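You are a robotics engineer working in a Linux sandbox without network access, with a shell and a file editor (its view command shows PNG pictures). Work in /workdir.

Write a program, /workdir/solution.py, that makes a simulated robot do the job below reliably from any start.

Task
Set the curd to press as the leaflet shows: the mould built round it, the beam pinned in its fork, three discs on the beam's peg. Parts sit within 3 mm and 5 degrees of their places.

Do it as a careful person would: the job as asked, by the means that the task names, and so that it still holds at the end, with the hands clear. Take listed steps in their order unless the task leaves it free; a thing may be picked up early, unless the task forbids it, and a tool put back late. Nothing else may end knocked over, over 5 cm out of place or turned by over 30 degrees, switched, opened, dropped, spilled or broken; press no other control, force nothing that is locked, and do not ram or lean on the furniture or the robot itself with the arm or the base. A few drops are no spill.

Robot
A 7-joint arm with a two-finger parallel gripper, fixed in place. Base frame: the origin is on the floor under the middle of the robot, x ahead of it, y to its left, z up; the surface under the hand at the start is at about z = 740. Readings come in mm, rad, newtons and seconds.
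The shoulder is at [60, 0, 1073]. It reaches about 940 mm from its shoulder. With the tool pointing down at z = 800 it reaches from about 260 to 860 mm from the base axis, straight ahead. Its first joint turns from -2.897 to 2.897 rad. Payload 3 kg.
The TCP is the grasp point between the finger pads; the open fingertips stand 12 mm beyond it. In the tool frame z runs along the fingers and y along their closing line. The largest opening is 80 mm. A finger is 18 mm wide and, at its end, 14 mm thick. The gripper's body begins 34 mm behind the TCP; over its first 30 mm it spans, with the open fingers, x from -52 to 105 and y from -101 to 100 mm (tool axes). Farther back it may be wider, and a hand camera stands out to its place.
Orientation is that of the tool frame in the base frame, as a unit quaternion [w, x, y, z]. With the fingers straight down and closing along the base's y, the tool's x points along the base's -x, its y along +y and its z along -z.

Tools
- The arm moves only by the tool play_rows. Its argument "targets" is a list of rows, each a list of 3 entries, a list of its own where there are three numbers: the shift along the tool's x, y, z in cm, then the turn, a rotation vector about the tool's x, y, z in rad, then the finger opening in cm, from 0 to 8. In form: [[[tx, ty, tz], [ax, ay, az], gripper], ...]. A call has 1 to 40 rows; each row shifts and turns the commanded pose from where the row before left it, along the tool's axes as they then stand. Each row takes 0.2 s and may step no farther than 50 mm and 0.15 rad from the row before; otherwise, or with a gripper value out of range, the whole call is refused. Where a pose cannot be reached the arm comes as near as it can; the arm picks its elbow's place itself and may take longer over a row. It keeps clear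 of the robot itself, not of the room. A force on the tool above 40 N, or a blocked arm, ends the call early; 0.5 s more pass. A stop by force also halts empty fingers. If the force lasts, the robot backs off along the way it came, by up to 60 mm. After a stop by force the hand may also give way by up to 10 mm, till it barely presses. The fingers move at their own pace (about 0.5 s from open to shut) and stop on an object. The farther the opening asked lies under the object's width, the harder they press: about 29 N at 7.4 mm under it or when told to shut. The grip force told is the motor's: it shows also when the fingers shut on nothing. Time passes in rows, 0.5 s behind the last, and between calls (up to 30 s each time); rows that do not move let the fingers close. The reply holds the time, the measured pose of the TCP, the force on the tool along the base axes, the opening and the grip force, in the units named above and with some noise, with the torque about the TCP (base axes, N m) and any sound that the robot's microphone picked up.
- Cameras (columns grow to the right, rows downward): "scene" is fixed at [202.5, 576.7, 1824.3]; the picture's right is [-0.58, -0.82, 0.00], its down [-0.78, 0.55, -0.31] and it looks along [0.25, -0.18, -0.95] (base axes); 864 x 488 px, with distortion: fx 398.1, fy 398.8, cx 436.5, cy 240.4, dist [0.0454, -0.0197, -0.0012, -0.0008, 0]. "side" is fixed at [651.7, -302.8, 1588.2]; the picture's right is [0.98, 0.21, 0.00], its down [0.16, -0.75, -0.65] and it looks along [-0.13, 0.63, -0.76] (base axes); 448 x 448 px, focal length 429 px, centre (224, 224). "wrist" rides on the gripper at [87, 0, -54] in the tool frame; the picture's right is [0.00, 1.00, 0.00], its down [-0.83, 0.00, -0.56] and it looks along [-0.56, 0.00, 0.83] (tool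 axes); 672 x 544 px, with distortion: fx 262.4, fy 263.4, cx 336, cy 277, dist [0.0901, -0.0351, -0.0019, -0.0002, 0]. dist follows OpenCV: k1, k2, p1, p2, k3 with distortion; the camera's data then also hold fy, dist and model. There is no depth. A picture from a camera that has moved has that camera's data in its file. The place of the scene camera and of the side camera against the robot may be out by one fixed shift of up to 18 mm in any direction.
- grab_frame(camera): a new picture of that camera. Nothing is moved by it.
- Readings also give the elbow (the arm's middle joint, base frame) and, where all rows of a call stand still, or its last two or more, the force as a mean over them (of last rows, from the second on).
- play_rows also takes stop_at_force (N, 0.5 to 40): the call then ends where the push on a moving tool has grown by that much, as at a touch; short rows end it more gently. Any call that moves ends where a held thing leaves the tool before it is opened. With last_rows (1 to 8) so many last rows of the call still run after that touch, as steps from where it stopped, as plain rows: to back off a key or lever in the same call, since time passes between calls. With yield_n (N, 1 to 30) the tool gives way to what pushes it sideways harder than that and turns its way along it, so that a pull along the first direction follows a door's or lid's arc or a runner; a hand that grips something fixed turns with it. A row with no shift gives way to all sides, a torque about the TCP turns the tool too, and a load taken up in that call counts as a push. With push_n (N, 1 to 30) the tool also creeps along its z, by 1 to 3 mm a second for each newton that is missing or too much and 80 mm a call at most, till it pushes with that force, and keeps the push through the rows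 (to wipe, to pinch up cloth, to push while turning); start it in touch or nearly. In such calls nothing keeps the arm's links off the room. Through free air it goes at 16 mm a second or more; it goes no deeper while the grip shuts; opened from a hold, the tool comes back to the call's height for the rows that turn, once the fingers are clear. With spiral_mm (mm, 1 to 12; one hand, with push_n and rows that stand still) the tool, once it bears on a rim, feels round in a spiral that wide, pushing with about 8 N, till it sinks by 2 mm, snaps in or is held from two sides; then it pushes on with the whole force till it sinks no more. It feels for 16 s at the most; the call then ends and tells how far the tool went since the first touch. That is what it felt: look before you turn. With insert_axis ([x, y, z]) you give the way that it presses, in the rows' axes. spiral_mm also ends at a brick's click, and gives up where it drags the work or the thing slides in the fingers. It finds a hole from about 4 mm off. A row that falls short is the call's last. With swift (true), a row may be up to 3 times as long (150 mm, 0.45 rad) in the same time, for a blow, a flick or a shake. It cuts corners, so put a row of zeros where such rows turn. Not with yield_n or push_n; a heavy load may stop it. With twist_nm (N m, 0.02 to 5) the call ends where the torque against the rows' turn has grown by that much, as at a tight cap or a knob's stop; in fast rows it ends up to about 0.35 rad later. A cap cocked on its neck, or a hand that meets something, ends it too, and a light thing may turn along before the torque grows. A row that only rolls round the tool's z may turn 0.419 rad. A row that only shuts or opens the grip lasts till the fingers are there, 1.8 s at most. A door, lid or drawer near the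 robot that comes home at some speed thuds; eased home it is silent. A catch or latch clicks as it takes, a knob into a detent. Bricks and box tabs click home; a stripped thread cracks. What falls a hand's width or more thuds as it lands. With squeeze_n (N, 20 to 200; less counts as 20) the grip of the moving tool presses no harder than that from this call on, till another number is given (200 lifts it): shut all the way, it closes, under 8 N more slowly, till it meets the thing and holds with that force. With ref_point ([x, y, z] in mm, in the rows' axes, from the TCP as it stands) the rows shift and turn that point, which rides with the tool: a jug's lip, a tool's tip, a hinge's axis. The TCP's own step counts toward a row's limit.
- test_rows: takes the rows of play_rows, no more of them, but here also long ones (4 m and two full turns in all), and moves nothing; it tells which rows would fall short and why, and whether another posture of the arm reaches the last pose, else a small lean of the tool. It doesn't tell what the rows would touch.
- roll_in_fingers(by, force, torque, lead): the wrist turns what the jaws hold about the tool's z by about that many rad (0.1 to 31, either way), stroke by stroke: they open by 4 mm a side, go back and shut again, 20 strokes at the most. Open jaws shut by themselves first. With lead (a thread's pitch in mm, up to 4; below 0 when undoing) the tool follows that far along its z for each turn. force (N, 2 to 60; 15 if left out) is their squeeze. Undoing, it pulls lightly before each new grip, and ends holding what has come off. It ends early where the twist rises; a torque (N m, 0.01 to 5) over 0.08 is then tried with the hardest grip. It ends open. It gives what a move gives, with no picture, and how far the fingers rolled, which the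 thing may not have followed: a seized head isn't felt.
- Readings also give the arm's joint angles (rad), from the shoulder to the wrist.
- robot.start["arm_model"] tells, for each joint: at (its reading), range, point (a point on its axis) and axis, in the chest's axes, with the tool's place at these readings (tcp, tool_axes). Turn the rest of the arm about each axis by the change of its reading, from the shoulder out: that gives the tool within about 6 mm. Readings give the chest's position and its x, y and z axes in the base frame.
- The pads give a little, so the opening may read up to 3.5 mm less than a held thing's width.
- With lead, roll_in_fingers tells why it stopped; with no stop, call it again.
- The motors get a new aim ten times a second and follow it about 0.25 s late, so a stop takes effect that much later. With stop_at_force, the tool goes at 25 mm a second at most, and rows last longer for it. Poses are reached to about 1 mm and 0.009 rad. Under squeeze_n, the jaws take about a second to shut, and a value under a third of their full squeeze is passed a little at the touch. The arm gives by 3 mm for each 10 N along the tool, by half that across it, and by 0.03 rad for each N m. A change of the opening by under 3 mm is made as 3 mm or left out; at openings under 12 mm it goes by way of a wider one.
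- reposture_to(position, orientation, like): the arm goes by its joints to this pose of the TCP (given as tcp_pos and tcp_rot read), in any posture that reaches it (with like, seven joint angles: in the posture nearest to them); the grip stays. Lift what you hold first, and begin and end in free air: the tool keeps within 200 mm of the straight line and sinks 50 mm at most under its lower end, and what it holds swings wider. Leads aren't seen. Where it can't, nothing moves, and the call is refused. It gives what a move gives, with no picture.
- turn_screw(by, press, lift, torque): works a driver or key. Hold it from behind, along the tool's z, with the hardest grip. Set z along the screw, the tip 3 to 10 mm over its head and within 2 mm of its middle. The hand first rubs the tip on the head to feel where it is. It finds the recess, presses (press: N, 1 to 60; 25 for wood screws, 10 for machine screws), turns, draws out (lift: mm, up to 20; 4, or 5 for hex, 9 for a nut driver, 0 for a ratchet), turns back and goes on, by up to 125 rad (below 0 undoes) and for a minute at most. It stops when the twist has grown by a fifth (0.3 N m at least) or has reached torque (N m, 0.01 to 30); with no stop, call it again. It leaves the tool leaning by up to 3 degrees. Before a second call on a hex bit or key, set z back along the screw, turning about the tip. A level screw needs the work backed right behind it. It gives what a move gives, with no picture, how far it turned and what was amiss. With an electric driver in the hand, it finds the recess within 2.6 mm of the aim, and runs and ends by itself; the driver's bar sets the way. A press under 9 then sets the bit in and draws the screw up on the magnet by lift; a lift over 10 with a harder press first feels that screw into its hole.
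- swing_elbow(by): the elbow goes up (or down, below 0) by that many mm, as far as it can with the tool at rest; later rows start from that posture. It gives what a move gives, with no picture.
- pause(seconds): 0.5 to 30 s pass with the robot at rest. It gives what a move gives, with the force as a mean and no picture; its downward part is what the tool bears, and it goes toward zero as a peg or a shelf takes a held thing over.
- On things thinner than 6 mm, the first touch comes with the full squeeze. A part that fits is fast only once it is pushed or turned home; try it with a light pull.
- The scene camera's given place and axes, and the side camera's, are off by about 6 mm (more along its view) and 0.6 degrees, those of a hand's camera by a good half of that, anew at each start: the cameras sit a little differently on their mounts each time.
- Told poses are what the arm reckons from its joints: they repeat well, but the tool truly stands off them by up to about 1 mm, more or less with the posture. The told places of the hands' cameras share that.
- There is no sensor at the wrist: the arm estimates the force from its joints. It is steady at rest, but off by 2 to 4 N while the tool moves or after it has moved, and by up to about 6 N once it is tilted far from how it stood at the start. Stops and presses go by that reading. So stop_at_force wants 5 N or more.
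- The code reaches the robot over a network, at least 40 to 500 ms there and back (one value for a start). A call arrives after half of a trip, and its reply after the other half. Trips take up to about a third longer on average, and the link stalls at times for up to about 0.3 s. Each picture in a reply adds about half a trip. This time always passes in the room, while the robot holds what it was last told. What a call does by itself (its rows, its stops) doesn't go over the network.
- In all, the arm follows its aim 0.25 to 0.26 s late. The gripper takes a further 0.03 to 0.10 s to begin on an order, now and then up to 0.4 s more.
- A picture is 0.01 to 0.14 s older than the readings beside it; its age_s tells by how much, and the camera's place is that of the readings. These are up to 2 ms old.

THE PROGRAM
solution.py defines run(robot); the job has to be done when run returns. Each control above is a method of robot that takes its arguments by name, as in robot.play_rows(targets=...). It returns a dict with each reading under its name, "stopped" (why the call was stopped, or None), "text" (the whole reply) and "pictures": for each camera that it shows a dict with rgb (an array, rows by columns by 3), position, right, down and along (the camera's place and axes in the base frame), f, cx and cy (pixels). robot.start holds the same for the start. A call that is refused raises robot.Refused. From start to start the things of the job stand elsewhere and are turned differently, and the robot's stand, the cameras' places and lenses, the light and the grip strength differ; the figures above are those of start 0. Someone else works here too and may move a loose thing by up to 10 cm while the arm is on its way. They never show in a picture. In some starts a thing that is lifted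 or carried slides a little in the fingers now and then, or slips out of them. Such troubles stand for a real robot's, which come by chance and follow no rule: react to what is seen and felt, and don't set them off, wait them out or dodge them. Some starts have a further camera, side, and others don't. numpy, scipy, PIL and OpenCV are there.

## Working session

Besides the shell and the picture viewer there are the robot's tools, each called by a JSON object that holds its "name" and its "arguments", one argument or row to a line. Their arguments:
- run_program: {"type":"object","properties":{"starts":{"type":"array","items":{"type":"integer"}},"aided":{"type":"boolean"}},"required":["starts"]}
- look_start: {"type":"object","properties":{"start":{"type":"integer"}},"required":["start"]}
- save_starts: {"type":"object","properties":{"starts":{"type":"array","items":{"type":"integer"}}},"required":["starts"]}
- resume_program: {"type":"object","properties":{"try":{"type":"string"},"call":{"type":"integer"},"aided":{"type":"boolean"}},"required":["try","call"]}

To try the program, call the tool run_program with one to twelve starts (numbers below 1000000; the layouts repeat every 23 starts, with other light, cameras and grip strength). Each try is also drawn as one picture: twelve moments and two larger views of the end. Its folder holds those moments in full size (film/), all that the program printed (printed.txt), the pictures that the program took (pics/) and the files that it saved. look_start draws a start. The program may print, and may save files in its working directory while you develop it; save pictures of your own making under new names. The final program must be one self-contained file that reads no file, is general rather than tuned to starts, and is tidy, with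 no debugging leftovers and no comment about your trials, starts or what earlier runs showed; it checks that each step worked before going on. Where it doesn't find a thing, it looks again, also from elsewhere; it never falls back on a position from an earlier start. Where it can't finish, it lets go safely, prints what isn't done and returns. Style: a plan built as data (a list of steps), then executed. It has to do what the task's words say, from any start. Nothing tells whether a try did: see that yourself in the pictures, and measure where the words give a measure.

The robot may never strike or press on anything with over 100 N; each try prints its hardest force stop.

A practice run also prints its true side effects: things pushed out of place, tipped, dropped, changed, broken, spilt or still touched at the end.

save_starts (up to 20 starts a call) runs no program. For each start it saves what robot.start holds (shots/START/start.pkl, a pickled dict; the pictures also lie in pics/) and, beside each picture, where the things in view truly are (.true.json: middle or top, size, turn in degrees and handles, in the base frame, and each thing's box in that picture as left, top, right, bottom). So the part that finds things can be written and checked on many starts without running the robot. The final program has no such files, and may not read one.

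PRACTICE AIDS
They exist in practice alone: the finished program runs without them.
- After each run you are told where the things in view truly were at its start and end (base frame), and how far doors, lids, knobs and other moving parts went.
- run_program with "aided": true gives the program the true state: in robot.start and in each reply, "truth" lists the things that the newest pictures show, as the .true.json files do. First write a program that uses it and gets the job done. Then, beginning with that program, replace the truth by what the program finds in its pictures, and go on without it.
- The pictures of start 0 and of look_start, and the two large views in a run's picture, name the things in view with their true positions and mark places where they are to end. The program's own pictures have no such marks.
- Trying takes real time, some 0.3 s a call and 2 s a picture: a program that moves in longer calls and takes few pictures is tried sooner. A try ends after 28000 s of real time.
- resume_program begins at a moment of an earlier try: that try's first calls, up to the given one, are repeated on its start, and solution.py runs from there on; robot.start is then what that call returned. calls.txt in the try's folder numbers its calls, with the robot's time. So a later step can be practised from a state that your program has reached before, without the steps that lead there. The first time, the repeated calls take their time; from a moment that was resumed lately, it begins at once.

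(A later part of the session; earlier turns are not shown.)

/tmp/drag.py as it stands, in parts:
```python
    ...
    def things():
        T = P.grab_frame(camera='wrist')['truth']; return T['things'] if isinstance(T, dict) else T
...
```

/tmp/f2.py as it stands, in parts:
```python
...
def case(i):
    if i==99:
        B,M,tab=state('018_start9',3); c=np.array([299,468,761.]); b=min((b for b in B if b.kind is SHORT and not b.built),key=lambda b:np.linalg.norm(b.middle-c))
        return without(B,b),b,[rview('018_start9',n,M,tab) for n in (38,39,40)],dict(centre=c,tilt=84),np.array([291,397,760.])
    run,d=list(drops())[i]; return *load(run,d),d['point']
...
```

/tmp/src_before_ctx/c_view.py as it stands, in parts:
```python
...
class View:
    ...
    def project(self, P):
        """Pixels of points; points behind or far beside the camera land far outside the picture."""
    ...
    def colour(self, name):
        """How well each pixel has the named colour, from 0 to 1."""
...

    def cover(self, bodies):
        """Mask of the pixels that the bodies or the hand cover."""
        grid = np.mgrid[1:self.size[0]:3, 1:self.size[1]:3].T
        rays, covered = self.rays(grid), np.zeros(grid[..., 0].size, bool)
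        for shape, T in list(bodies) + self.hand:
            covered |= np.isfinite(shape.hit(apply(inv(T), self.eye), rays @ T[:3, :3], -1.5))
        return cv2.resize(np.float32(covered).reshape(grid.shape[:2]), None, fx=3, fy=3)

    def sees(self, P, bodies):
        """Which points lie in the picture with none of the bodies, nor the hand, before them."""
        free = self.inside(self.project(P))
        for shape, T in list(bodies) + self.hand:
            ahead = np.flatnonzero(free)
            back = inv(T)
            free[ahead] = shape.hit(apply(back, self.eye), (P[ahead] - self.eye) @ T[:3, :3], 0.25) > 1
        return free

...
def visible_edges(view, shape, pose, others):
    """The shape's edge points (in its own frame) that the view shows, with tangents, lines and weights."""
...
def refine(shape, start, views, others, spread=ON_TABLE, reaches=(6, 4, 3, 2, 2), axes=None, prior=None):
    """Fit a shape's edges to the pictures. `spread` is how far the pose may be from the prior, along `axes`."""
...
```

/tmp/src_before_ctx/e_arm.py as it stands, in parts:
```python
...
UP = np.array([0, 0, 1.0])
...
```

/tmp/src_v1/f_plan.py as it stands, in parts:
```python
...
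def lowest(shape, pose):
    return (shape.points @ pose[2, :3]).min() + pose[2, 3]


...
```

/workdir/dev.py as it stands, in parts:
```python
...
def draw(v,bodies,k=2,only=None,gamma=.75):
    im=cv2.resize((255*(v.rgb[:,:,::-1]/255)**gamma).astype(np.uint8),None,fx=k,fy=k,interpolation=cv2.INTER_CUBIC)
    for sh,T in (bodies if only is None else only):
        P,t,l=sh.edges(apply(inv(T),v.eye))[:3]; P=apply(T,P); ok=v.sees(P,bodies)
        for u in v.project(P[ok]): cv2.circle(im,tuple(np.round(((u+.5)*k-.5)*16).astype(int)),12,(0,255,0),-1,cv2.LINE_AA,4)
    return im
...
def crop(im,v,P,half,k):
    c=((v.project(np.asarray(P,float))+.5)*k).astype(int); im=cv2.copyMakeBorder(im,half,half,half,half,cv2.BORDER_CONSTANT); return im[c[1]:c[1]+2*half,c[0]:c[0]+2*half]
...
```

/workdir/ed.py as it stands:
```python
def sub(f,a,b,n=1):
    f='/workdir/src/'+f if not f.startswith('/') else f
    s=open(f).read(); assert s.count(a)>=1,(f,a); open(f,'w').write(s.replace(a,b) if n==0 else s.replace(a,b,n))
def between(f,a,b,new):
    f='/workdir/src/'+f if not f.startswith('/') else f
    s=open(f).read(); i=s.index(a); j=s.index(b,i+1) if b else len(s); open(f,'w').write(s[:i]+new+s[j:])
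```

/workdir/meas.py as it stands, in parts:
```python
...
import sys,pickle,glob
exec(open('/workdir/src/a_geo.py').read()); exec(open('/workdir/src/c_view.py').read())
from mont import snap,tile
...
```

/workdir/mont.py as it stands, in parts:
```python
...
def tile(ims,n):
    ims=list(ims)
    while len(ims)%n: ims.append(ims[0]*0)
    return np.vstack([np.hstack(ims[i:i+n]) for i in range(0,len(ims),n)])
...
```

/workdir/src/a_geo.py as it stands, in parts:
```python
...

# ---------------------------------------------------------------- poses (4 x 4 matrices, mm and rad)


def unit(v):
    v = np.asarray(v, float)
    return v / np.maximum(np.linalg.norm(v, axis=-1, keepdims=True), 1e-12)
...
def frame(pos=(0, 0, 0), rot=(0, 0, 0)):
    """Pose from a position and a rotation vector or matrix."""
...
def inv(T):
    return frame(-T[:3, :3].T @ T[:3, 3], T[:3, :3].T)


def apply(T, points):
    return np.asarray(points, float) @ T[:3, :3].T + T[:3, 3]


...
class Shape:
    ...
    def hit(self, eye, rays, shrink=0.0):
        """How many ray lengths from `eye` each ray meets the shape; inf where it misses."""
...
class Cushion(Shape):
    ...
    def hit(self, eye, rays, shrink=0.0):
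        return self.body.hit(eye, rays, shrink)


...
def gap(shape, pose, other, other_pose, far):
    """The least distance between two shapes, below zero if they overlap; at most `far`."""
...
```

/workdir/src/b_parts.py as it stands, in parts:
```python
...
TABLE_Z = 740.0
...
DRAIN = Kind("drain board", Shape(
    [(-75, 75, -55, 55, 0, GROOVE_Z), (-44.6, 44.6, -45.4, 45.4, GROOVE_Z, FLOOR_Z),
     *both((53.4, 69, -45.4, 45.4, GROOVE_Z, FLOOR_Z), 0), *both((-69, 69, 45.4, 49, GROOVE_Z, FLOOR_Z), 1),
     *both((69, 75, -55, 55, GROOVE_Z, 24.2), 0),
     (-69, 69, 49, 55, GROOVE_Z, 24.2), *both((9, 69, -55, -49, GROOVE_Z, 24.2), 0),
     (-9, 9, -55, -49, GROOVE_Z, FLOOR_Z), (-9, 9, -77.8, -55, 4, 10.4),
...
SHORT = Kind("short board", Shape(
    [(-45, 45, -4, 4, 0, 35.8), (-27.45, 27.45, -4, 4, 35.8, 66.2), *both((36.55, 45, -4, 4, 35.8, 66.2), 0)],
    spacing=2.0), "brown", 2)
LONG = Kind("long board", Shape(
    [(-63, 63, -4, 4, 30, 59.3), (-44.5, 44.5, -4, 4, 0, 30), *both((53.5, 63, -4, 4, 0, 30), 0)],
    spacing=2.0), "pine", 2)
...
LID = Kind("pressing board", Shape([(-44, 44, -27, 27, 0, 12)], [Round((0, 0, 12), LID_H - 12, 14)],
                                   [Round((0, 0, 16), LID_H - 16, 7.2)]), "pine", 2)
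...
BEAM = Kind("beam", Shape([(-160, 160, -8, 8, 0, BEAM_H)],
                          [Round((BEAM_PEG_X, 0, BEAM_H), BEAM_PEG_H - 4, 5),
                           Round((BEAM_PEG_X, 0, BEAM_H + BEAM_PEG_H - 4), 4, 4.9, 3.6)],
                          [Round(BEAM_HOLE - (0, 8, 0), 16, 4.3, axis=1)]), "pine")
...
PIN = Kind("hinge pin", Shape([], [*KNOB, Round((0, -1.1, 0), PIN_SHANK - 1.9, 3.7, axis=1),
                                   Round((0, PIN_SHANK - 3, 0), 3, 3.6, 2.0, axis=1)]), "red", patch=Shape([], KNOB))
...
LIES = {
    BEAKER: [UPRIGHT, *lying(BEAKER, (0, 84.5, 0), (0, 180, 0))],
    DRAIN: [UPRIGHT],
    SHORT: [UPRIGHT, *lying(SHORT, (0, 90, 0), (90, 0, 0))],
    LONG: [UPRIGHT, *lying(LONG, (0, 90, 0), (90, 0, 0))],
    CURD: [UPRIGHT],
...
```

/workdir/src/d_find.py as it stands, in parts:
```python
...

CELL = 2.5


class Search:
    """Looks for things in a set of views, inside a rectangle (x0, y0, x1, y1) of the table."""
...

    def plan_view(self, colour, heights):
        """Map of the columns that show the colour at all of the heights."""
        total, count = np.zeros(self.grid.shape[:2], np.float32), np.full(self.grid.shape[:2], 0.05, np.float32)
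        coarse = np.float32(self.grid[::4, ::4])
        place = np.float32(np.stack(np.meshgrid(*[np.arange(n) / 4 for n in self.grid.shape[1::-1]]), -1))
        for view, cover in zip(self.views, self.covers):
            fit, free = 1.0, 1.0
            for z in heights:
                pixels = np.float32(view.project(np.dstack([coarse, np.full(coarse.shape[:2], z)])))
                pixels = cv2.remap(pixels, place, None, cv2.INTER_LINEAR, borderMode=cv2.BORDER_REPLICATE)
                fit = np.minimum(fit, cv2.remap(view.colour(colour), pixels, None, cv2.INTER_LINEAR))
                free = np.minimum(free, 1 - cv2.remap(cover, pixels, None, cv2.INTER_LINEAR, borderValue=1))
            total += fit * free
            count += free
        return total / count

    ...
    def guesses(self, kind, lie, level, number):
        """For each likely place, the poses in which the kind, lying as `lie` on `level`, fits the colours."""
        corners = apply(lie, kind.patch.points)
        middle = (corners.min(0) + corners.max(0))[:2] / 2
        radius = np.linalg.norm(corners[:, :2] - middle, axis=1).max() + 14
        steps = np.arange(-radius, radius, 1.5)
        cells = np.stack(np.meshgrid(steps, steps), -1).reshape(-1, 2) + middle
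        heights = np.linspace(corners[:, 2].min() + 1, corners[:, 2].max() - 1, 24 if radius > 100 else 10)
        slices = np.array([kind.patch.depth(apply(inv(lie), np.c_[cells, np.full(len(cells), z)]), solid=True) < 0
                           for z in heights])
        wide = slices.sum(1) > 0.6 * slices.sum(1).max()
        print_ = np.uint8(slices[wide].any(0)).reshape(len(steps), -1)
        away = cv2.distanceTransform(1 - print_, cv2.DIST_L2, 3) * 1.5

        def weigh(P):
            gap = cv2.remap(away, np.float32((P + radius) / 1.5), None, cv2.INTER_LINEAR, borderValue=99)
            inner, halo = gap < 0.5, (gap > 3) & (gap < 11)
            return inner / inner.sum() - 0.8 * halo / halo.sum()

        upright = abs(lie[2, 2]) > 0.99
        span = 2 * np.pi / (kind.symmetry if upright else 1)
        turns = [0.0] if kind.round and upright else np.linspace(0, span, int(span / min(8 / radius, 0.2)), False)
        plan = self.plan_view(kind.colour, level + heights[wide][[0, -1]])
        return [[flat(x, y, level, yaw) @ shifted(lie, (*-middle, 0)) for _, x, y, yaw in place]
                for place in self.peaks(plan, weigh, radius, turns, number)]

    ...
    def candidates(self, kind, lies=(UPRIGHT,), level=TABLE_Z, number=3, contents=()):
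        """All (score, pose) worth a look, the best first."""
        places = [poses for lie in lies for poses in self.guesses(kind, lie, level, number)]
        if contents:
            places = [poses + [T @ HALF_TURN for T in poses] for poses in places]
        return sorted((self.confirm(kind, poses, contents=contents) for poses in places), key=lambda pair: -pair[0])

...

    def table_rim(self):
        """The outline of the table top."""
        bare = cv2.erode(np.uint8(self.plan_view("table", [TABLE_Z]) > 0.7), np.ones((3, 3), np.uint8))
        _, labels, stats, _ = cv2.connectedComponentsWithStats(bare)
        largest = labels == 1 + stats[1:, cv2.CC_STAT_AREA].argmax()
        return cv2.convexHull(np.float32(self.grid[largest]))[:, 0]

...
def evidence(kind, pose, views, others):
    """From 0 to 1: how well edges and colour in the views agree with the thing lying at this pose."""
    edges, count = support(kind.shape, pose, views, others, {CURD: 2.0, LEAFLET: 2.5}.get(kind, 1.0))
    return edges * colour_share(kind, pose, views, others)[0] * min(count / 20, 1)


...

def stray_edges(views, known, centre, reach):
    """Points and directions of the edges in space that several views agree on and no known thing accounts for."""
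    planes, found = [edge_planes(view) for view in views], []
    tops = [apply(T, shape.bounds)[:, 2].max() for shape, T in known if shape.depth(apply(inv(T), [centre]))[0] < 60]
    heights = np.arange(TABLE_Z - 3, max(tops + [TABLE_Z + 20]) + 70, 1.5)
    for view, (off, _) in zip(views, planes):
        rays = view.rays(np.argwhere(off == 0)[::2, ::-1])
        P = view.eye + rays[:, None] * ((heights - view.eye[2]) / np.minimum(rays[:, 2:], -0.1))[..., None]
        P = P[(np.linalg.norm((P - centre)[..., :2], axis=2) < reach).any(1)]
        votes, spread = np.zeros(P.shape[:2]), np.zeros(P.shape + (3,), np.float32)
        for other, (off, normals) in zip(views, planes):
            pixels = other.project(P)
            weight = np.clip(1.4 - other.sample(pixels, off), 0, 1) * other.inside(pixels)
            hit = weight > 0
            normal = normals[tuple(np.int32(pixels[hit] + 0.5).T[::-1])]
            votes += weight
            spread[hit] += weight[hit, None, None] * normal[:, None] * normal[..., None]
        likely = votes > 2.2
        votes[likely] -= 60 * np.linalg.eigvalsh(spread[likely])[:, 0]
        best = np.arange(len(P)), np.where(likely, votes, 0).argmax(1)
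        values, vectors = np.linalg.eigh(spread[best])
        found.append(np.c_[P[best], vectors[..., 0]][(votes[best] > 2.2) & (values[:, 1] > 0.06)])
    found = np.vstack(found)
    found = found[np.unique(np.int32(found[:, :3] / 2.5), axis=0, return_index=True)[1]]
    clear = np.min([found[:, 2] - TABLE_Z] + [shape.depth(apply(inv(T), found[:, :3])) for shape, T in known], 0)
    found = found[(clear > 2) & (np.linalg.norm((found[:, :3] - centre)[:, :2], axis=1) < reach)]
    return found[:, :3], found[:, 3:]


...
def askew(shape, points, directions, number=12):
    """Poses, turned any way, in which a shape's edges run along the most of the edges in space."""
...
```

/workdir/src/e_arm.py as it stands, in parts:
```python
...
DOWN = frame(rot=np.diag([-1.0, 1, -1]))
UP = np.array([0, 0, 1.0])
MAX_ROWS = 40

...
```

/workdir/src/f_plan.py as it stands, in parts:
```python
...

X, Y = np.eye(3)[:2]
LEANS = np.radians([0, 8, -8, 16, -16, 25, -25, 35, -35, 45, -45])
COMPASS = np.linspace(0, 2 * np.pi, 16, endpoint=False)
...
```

View /workdir/v/a.png

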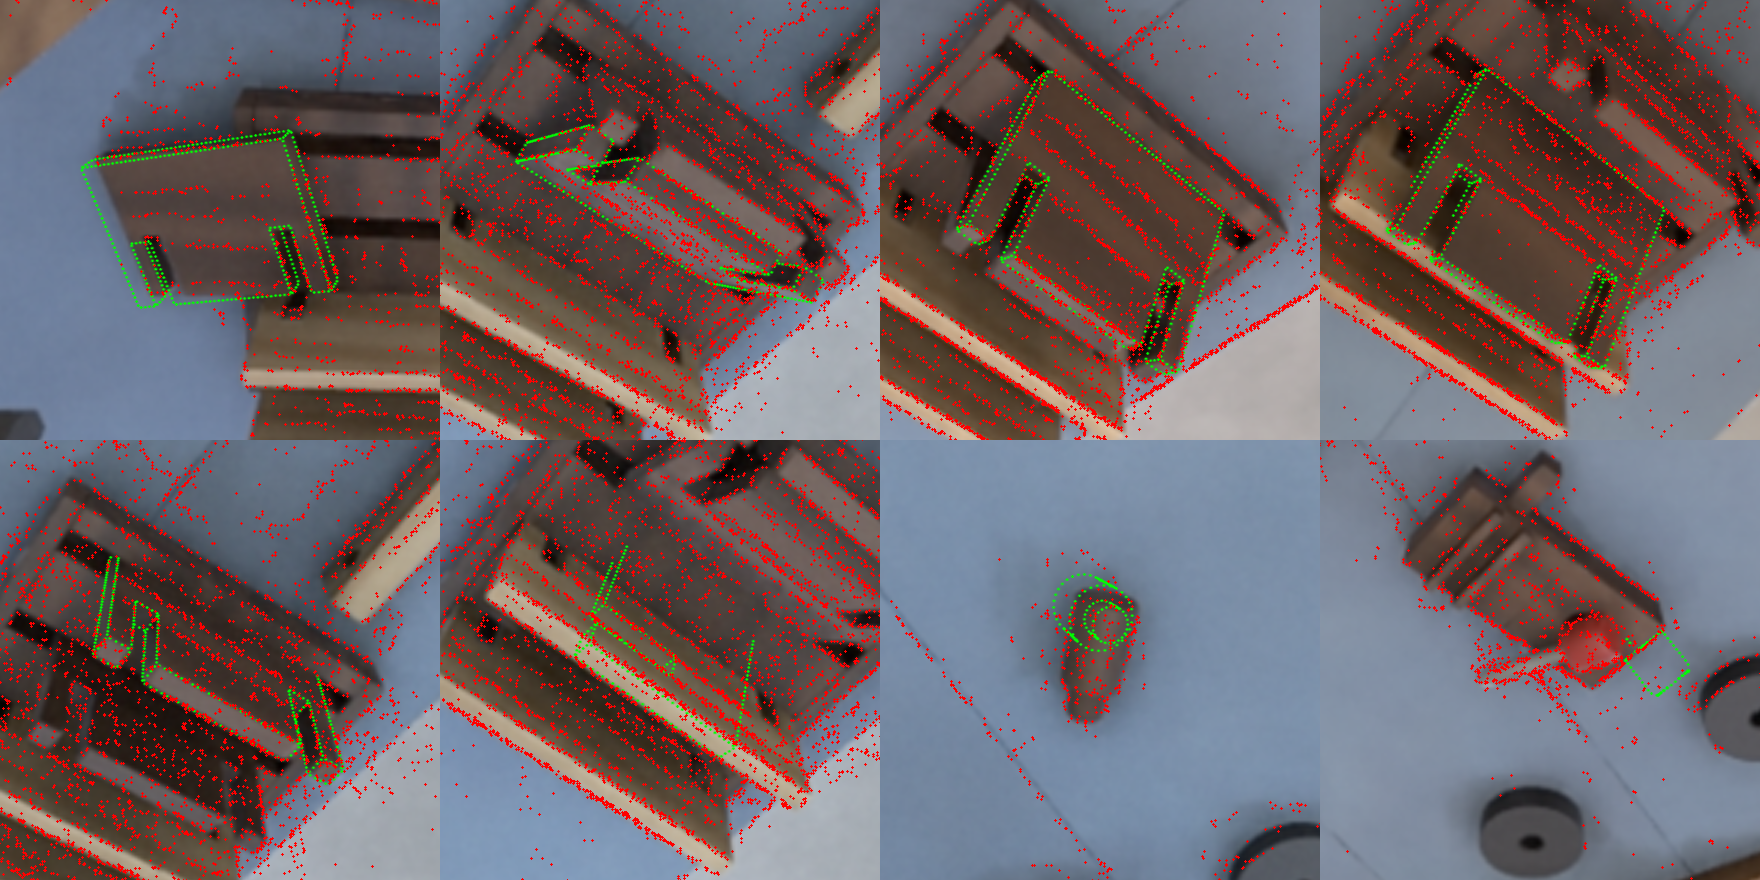

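```bash
cd /workdir && cat > /tmp/e1.py <<'EOF'
import sys; sys.path.insert(0,'/workdir')
from ed import *
between('c_view.py','    def cover(','    def sees(','''    def cover(self, bodies):
        """For each pixel, the height at which it shows one of the bodies or the hand; 0 where it shows none."""
        grid = np.mgrid[1:self.size[0]:3, 1:self.size[1]:3].T
        rays, length = self.rays(grid), np.full(grid[..., 0].size, np.inf)
        for shape, T in list(bodies) + self.hand:
            length = np.minimum(length, shape.hit(apply(inv(T), self.eye), rays @ T[:3, :3], -1.5))
        heights = np.where(np.isfinite(length), self.eye[2] + np.minimum(length, 1e4) * rays[:, 2], 0)
        return cv2.resize(np.float32(heights).reshape(grid.shape[:2]), tuple(self.size), interpolation=cv2.INTER_NEAREST)

''')
sub('d_find.py','''    def plan_view(self, colour, heights):
        """Map of the columns that show the colour at all of the heights."""''','''    def plan_view(self, colour, heights, level=TABLE_Z):
        """Map of the columns that show the colour at all of the heights, but not on a known thing above `level`."""''')
sub('d_find.py','''            fit, free = 1.0, 1.0
''','''            fit, free, bare = 1.0, 1.0, np.float32(cover < level + 3 * (level > TABLE_Z) - 2 * (level == TABLE_Z))
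''')
sub('d_find.py','1 - cv2.remap(cover, pixels, None, cv2.INTER_LINEAR, borderValue=1))','cv2.remap(bare, pixels, None, cv2.INTER_LINEAR))')
sub('d_find.py','np.float32(cover < level + 3 * (level > TABLE_Z) - 2 * (level == TABLE_Z))','np.float32(cover < level + 3)')
sub('d_find.py','heights[wide][[0, -1]])','heights[wide][[0, -1]], level)')
sub('d_find.py','''    def table_rim(''','''    def levels(self):
        """The heights of the table and of the known surfaces that fill the most of the search area."""
        points = np.c_[self.grid[::2, ::2].reshape(-1, 2), np.full(self.grid[::2, ::2, 0].size, TABLE_Z)]
        eye, tops = points.mean(0) + 5000 * UP, np.full(len(points), TABLE_Z)
        for shape, T in self.known:
            length = shape.hit(apply(inv(T), eye), (points - eye) @ T[:3, :3])
            tops = np.maximum(tops, eye[2] - 5000 * length)
        heights, counts = np.unique(tops[tops > TABLE_Z + 4].round(), return_counts=True)
        return [TABLE_Z, *heights[counts > 40][np.argsort(-counts[counts > 40])[:4]]]

    def fallen(self, kind, point):
        """(score, pose) of a part that may have come to lie anyhow round a point, also on other things."""
        poses = [pose for level in self.levels() for _, pose in self.candidates(kind, LIES[kind], level, 2)]
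        if kind in BOXY:
            poses += askew(kind.shape, *stray_edges(self.views, kind.colour, self.known, point, 90 + kind.shape.radius))

        def rated(pose):
            inside = -min(lowest(kind.shape, pose) - TABLE_Z, *(gap(kind.shape, pose, *body, 0) for body in self.known))
            return evidence(kind, pose, self.views, self.known) - 0.1 * max(inside - 1.5, 0), pose

        fits = [rated(pose) for pose in poses]
        loose = [rated(refine(kind.shape, pose, self.views, self.known, ANYHOW)) for pose in poses]
        for _, pose in sorted(loose, key=lambda fit: -fit[0])[:3]:
            loose += [rated(refine(kind.shape, pose @ frame(step), self.views, self.known, ANYHOW, (5, 4, 3, 3, 2, 2)))
                      for step in np.vstack([np.eye(3), -np.eye(3)]) * 5]
        return max(fits + [(score - 0.04, pose) for score, pose in loose], key=lambda fit: fit[0], default=(0, None))

    def table_rim(''')
sub('d_find.py','CELL = 2.5\n','CELL = 2.5\nANYHOW = (8, 8, 8, 0.2, 0.2, 0.2)\nBOXY = (DRAIN, SHORT, LONG, LID, BEAM)\n')
sub('d_find.py','''def stray_edges(views, known, centre, reach):
    """Points and directions of the edges in space that several views agree on and no known thing accounts for."""''','''def stray_edges(views, colour, known, centre, reach):
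    """Points and directions of a colour's edges in space that several views agree on and nothing known explains."""''')
sub('d_find.py','''        rays = view.rays(np.argwhere(off == 0)[::2, ::-1])
''','''        wanted = cv2.dilate(np.uint8(view.colour(colour) > 0.5), np.ones((5, 5), np.uint8))
        for shape, T in known:
            P, tangents = visible_edges(view, shape, T, known)[:2]
            ends = view.project(apply(T, P[:, None] + np.array([[-2], [2]]) * tangents[:, None]))
            cv2.polylines(wanted, list(np.int32(ends + 0.5)), False, 0, 2)
        rays = view.rays(np.argwhere((off == 0) & (wanted > 0))[::2, ::-1])
''')
sub('d_find.py','36, 72','50, 110')
sub('e_arm.py','UP = np.array([0, 0, 1.0])\n','')
sub('f_plan.py','X, Y = np.eye(3)[:2]\n','')
sub('a_geo.py','(4 x 4 matrices, mm and rad)\n\n','(4 x 4 matrices, mm and rad)\n\nX, Y, UP = np.eye(3)\n\n')
EOF
./py /tmp/e1.py; cat > /tmp/f3.py <<'EOF'
import sys; sys.path.insert(0,'/workdir'); sys.path.insert(0,'/tmp')
from f2 import *
ims=[]
for i in map(int,sys.argv[2:]):
    B,b,V,t,pt=case(i); t0=time.time(); r=150+b.shape.radius
    S=Search(V,(*(pt[:2]-r),*(pt[:2]+r)),B); s,T=S.fallen(b.kind,pt)
    if T is None: print(i,'none'); continue
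    print(i,b.kind.name,'%.0fs'%(time.time()-t0),'tilt',t['tilt'],'-> %.2f err %.1f tilt %.0f'%(s,np.linalg.norm(apply(T,b.shape.centre)-t['centre']),deg(np.arccos(T[2,1 if b.kind is PIN else 2]))),flush=True)
    v=V[1]; ims.append(crop(draw(v,B+[(b.shape,T)],3,[(b.shape,T)]),v,t['centre'],180,3))
cv2.imwrite(f'v/{sys.argv[1]}.png',tile(ims,5))
EOF
./py /tmp/f3.py a 99 6 15 45 5 7 1 12 2 32 > /tmp/p1.txt 2>&1 & ./py /tmp/f3.py b 41 11 21 0 3 4 9 18 23 25 > /tmp/p2.txt 2>&1; wait; cat /tmp/p1.txt /tmp/p2.txt
```

```text
99 short board 16s tilt 84 -> 0.87 err 2.1 tilt 84
6 short board 20s tilt 35 -> 0.86 err 2.3 tilt 35
15 short board 18s tilt 30 -> 0.90 err 1.9 tilt 30
45 short board 21s tilt 37 -> 0.63 err 0.6 tilt 37
5 short board 19s tilt 0 -> 0.76 err 2.4 tilt 0
7 long board 14s tilt 0 -> 0.58 err 2.4 tilt 0
1 pressing peg 4s tilt 90 -> 0.90 err 2.2 tilt 90
12 hinge pin 2s tilt 80 -> 0.73 err 1.9 tilt 100
2 hinge pin 3s tilt 90 -> 0.80 err 2.8 tilt 88
32 hinge pin 4s tilt 82 -> 0.63 err 1.0 tilt 94
41 hinge pin 4s tilt 82 -> 0.68 err 0.5 tilt 98
11 pressing peg 5s tilt 90 -> 0.91 err 1.9 tilt 90
21 pressing peg 7s tilt 90 -> 0.91 err 0.5 tilt 90
0 beaker 5s tilt 0 -> 0.73 err 1.7 tilt 0
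3 pressing board 20s tilt 0 -> 0.97 err 1.8 tilt 0
4 curd 4s tilt 0 -> 0.95 err 2.2 tilt 0
9 beam 42s tilt 0 -> 0.90 err 2.1 tilt 0
18 drain board 35s tilt 0 -> 0.96 err 2.0 tilt 0
23 pressing board 2s tilt 0 -> 0.95 err 0.2 tilt 0
25 short board 16s tilt 0 -> 0.75 err 1.0 tilt 1
```

```bash
cd /workdir && for s in 0 1 2 3 4 5 6 7 8 9 10 11 12 13; do echo -n "s$s: "; for r in runs/017_start1 runs/017_start14 runs/017_start4 runs/018_start15 runs/018_start19 runs/018_start20; do sed -n "/^STEP $s /,/^STEP $((s+1)) /p" $r/log.txt | grep '<inspect' | tail -1 | sed 's/.*score //; s/ miss//; s/ inB.*//' | tr '\n' ' '; done; echo; done
```

```text
s0: 0.94 (1.1 0.2 -0.0 | 0.2 -0.1 -0.1) 0.88 (-0.1 1.3 -0.3 | 0.3 -0.2 -0.0) 0.83 (0.7 -0.5 -0.1 | 0.2 -0.0 0.1) 0.84 (0.8 0.8 -0.1 | 0.1 -0.2 0.0) 0.81 (0.4 0.1 -0.2 | 0.2 -0.2 -0.0) 0.85 (0.0 -0.2 -0.2 | 0.2 -0.1 0.0) 
s1: 0.96 (-0.6 0.4 0.5 | -0.1 -0.1 -0.1) 0.93 (0.5 0.4 0.2 | -0.1 0.0 -0.2) 0.94 (0.5 -0.4 0.3 | -0.0 0.1 0.0) 0.92 (0.8 0.9 0.4 | -0.2 0.0 -0.0) 0.96 (0.3 -0.5 0.5 | -0.0 -0.0 0.2) 0.96 (-0.6 -0.3 0.4 | -0.1 -0.1 0.0) 
s2: 0.81 (-0.2 -0.1 0.5 | -0.1 0.1 -0.1) 0.84 (0.4 0.2 0.4 | -0.2 -0.0 -0.2) 0.75 (0.6 0.2 0.5 | 0.3 0.1 -0.0) 0.76 (0.6 0.1 0.2 | 0.0 -0.0 -0.0) 0.70 (0.7 0.4 0.5 | 0.2 -0.0 0.1) 0.69 (0.0 -0.6 0.5 | -0.1 -0.3 -0.2) 
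s3: 0.83 (0.3 0.2 0.4 | -0.1 0.2 0.1) 0.85 (-0.1 -0.3 0.4 | -0.3 0.0 0.1) 0.85 (0.2 0.4 0.2 | 0.0 -0.1 0.1) 0.84 (0.4 0.7 0.3 | 0.3 -0.1 0.0) 0.83 (0.1 0.1 0.2 | 0.1 -0.2 0.2) 0.79 (0.4 0.3 0.4 | 0.3 0.2 -0.1) 
s4: 0.90 (-0.3 -0.3 -0.2 | 0.1 0.3 -0.1) 0.82 (0.3 1.0 -0.3 | 0.3 0.1 0.3) 0.82 (1.6 -0.3 0.2 | 0.1 -0.9 -0.4) 0.89 (1.0 -0.7 0.1 | -0.5 -0.7 0.3) 0.90 (1.3 0.0 0.0 | -0.6 -0.8 1.0) 0.90 (0.4 -1.1 -0.3 | 0.5 -0.6 -0.3) 
s5: 0.92 (0.3 -0.3 0.4 | 0.1 -0.2 -0.2) 0.92 (0.3 0.9 -0.1 | 0.3 -0.3 -0.1) 0.94 (0.9 0.1 0.6 | 0.0 -0.3 0.1) 0.91 (0.4 -0.0 0.6 | 0.1 0.2 0.1) 0.96 (0.5 -0.4 0.7 | -0.1 -0.1 -0.0) 0.96 (-0.4 0.1 0.4 | 0.0 -0.1 -0.0) 
s6: 0.86 (0.1 0.1 0.1 | 0.2 -0.4 -0.1) 0.86 (-0.5 0.1 0.3 | -0.3 0.3 0.0) 0.87 (0.6 0.1 0.1 | 0.1 -0.2 0.0) 0.88 (-0.1 -0.8 0.4 | -0.3 -0.1 0.1) 0.88 (0.7 0.4 0.2 | 0.0 -0.5 -0.1) 0.96 (-0.8 0.2 -0.2 | -0.2 0.4 -0.0) 
s7: 0.79 (0.1 -0.8 -0.6 | -0.1 0.2 0.2) 0.91 (-0.2 0.8 -1.0 | -0.1 0.3 0.4) 0.87 (1.0 -0.0 -0.8 | -0.1 0.1 0.6) 0.88 (0.6 0.2 -0.7 | -0.2 0.1 -0.0) 0.89 (0.8 0.2 -0.8 | 0.1 -0.2 0.1) 0.90 (-0.2 -0.5 -0.8 | 0.0 0.2 -0.0) 
s8: 0.86 (0.8 -0.5 -0.2 | 0.6 -0.5 -0.0) 0.79 (-0.6 0.7 -0.3 | 0.3 -0.0 0.2) 0.57 (0.6 -0.3 -0.1 | -0.0 -0.4 0.1) 0.86 (-0.0 0.0 -0.0 | 0.2 -0.6 0.0) 0.92 (0.2 -0.3 0.1 | 0.2 -0.7 -0.0) 0.86 (0.1 -0.5 -0.2 | 0.7 -0.4 -0.0) 
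s9: 0.92 (-0.7 -0.1 -0.3 | 0.2 -0.4 0.0) 0.94 (-0.8 1.2 -0.1 | -0.1 0.2 -0.2) 0.96 (-0.7 0.3 0.1 | 0.0 0.1 0.1) 0.95 (0.4 -0.9 0.2 | -0.0 -0.1 -0.1) 0.89 (-0.7 0.6 0.4 | 0.0 -0.8 -0.2) 0.93 (0.8 -1.0 0.0 | 0.2 0.0 0.1) 
s10: 0.83 (-0.7 -0.2 -0.8 | -0.0 0.0 -0.4) 0.78 (-0.3 -0.7 -0.7 | 0.2 -0.2 0.2) 0.76 (-1.1 -0.9 -0.6 | 0.2 -0.2 -0.4) 0.75 (-0.6 0.6 -1.0 | -0.4 0.2 1.2) 0.74 (-0.8 -0.0 -0.6 | 0.0 -0.3 1.0) 0.79 (-0.7 -0.7 -0.8 | -0.0 0.0 -0.3) 
s11: 0.83 (0.9 0.2 -1.1 | 1.0 0.0 0.1) 0.77 (1.3 0.4 -2.1 | 0.4 0.5 -0.0) 0.83 (1.3 0.5 -1.3 | 0.5 0.6 -0.3) 0.81 (1.1 0.8 -1.2 | 0.4 0.4 -0.0) 0.86 (0.9 0.3 -1.0 | 0.1 0.3 -0.0) 0.83 (0.4 -0.1 -1.5 | 0.4 0.4 0.0) 
s12: 0.74 (0.7 -0.1 -1.2 | 0.5 0.5 -0.1) 0.79 (1.9 1.5 -2.3 | -0.1 0.5 0.0) 0.70 (1.5 -0.2 -1.6 | 0.5 0.4 -0.1) 0.67 (-0.1 0.4 -1.4 | 0.3 0.4 -0.0) 0.68 (0.2 -0.6 -0.8 | -0.0 0.6 -0.0) 0.71 (0.5 -0.2 -1.1 | 0.3 -0.2 -0.0) 
s13: 0.78 (0.9 0.7 -2.0 | 0.1 0.8 -0.0) 0.82 (0.8 0.6 -1.4 | 0.1 0.1 -0.0) 0.67 (-0.2 -0.4 -1.3 | 0.1 0.4 0.0) 0.71 (0.5 -0.1 -1.5 | 0.3 0.1 0.0) 
```

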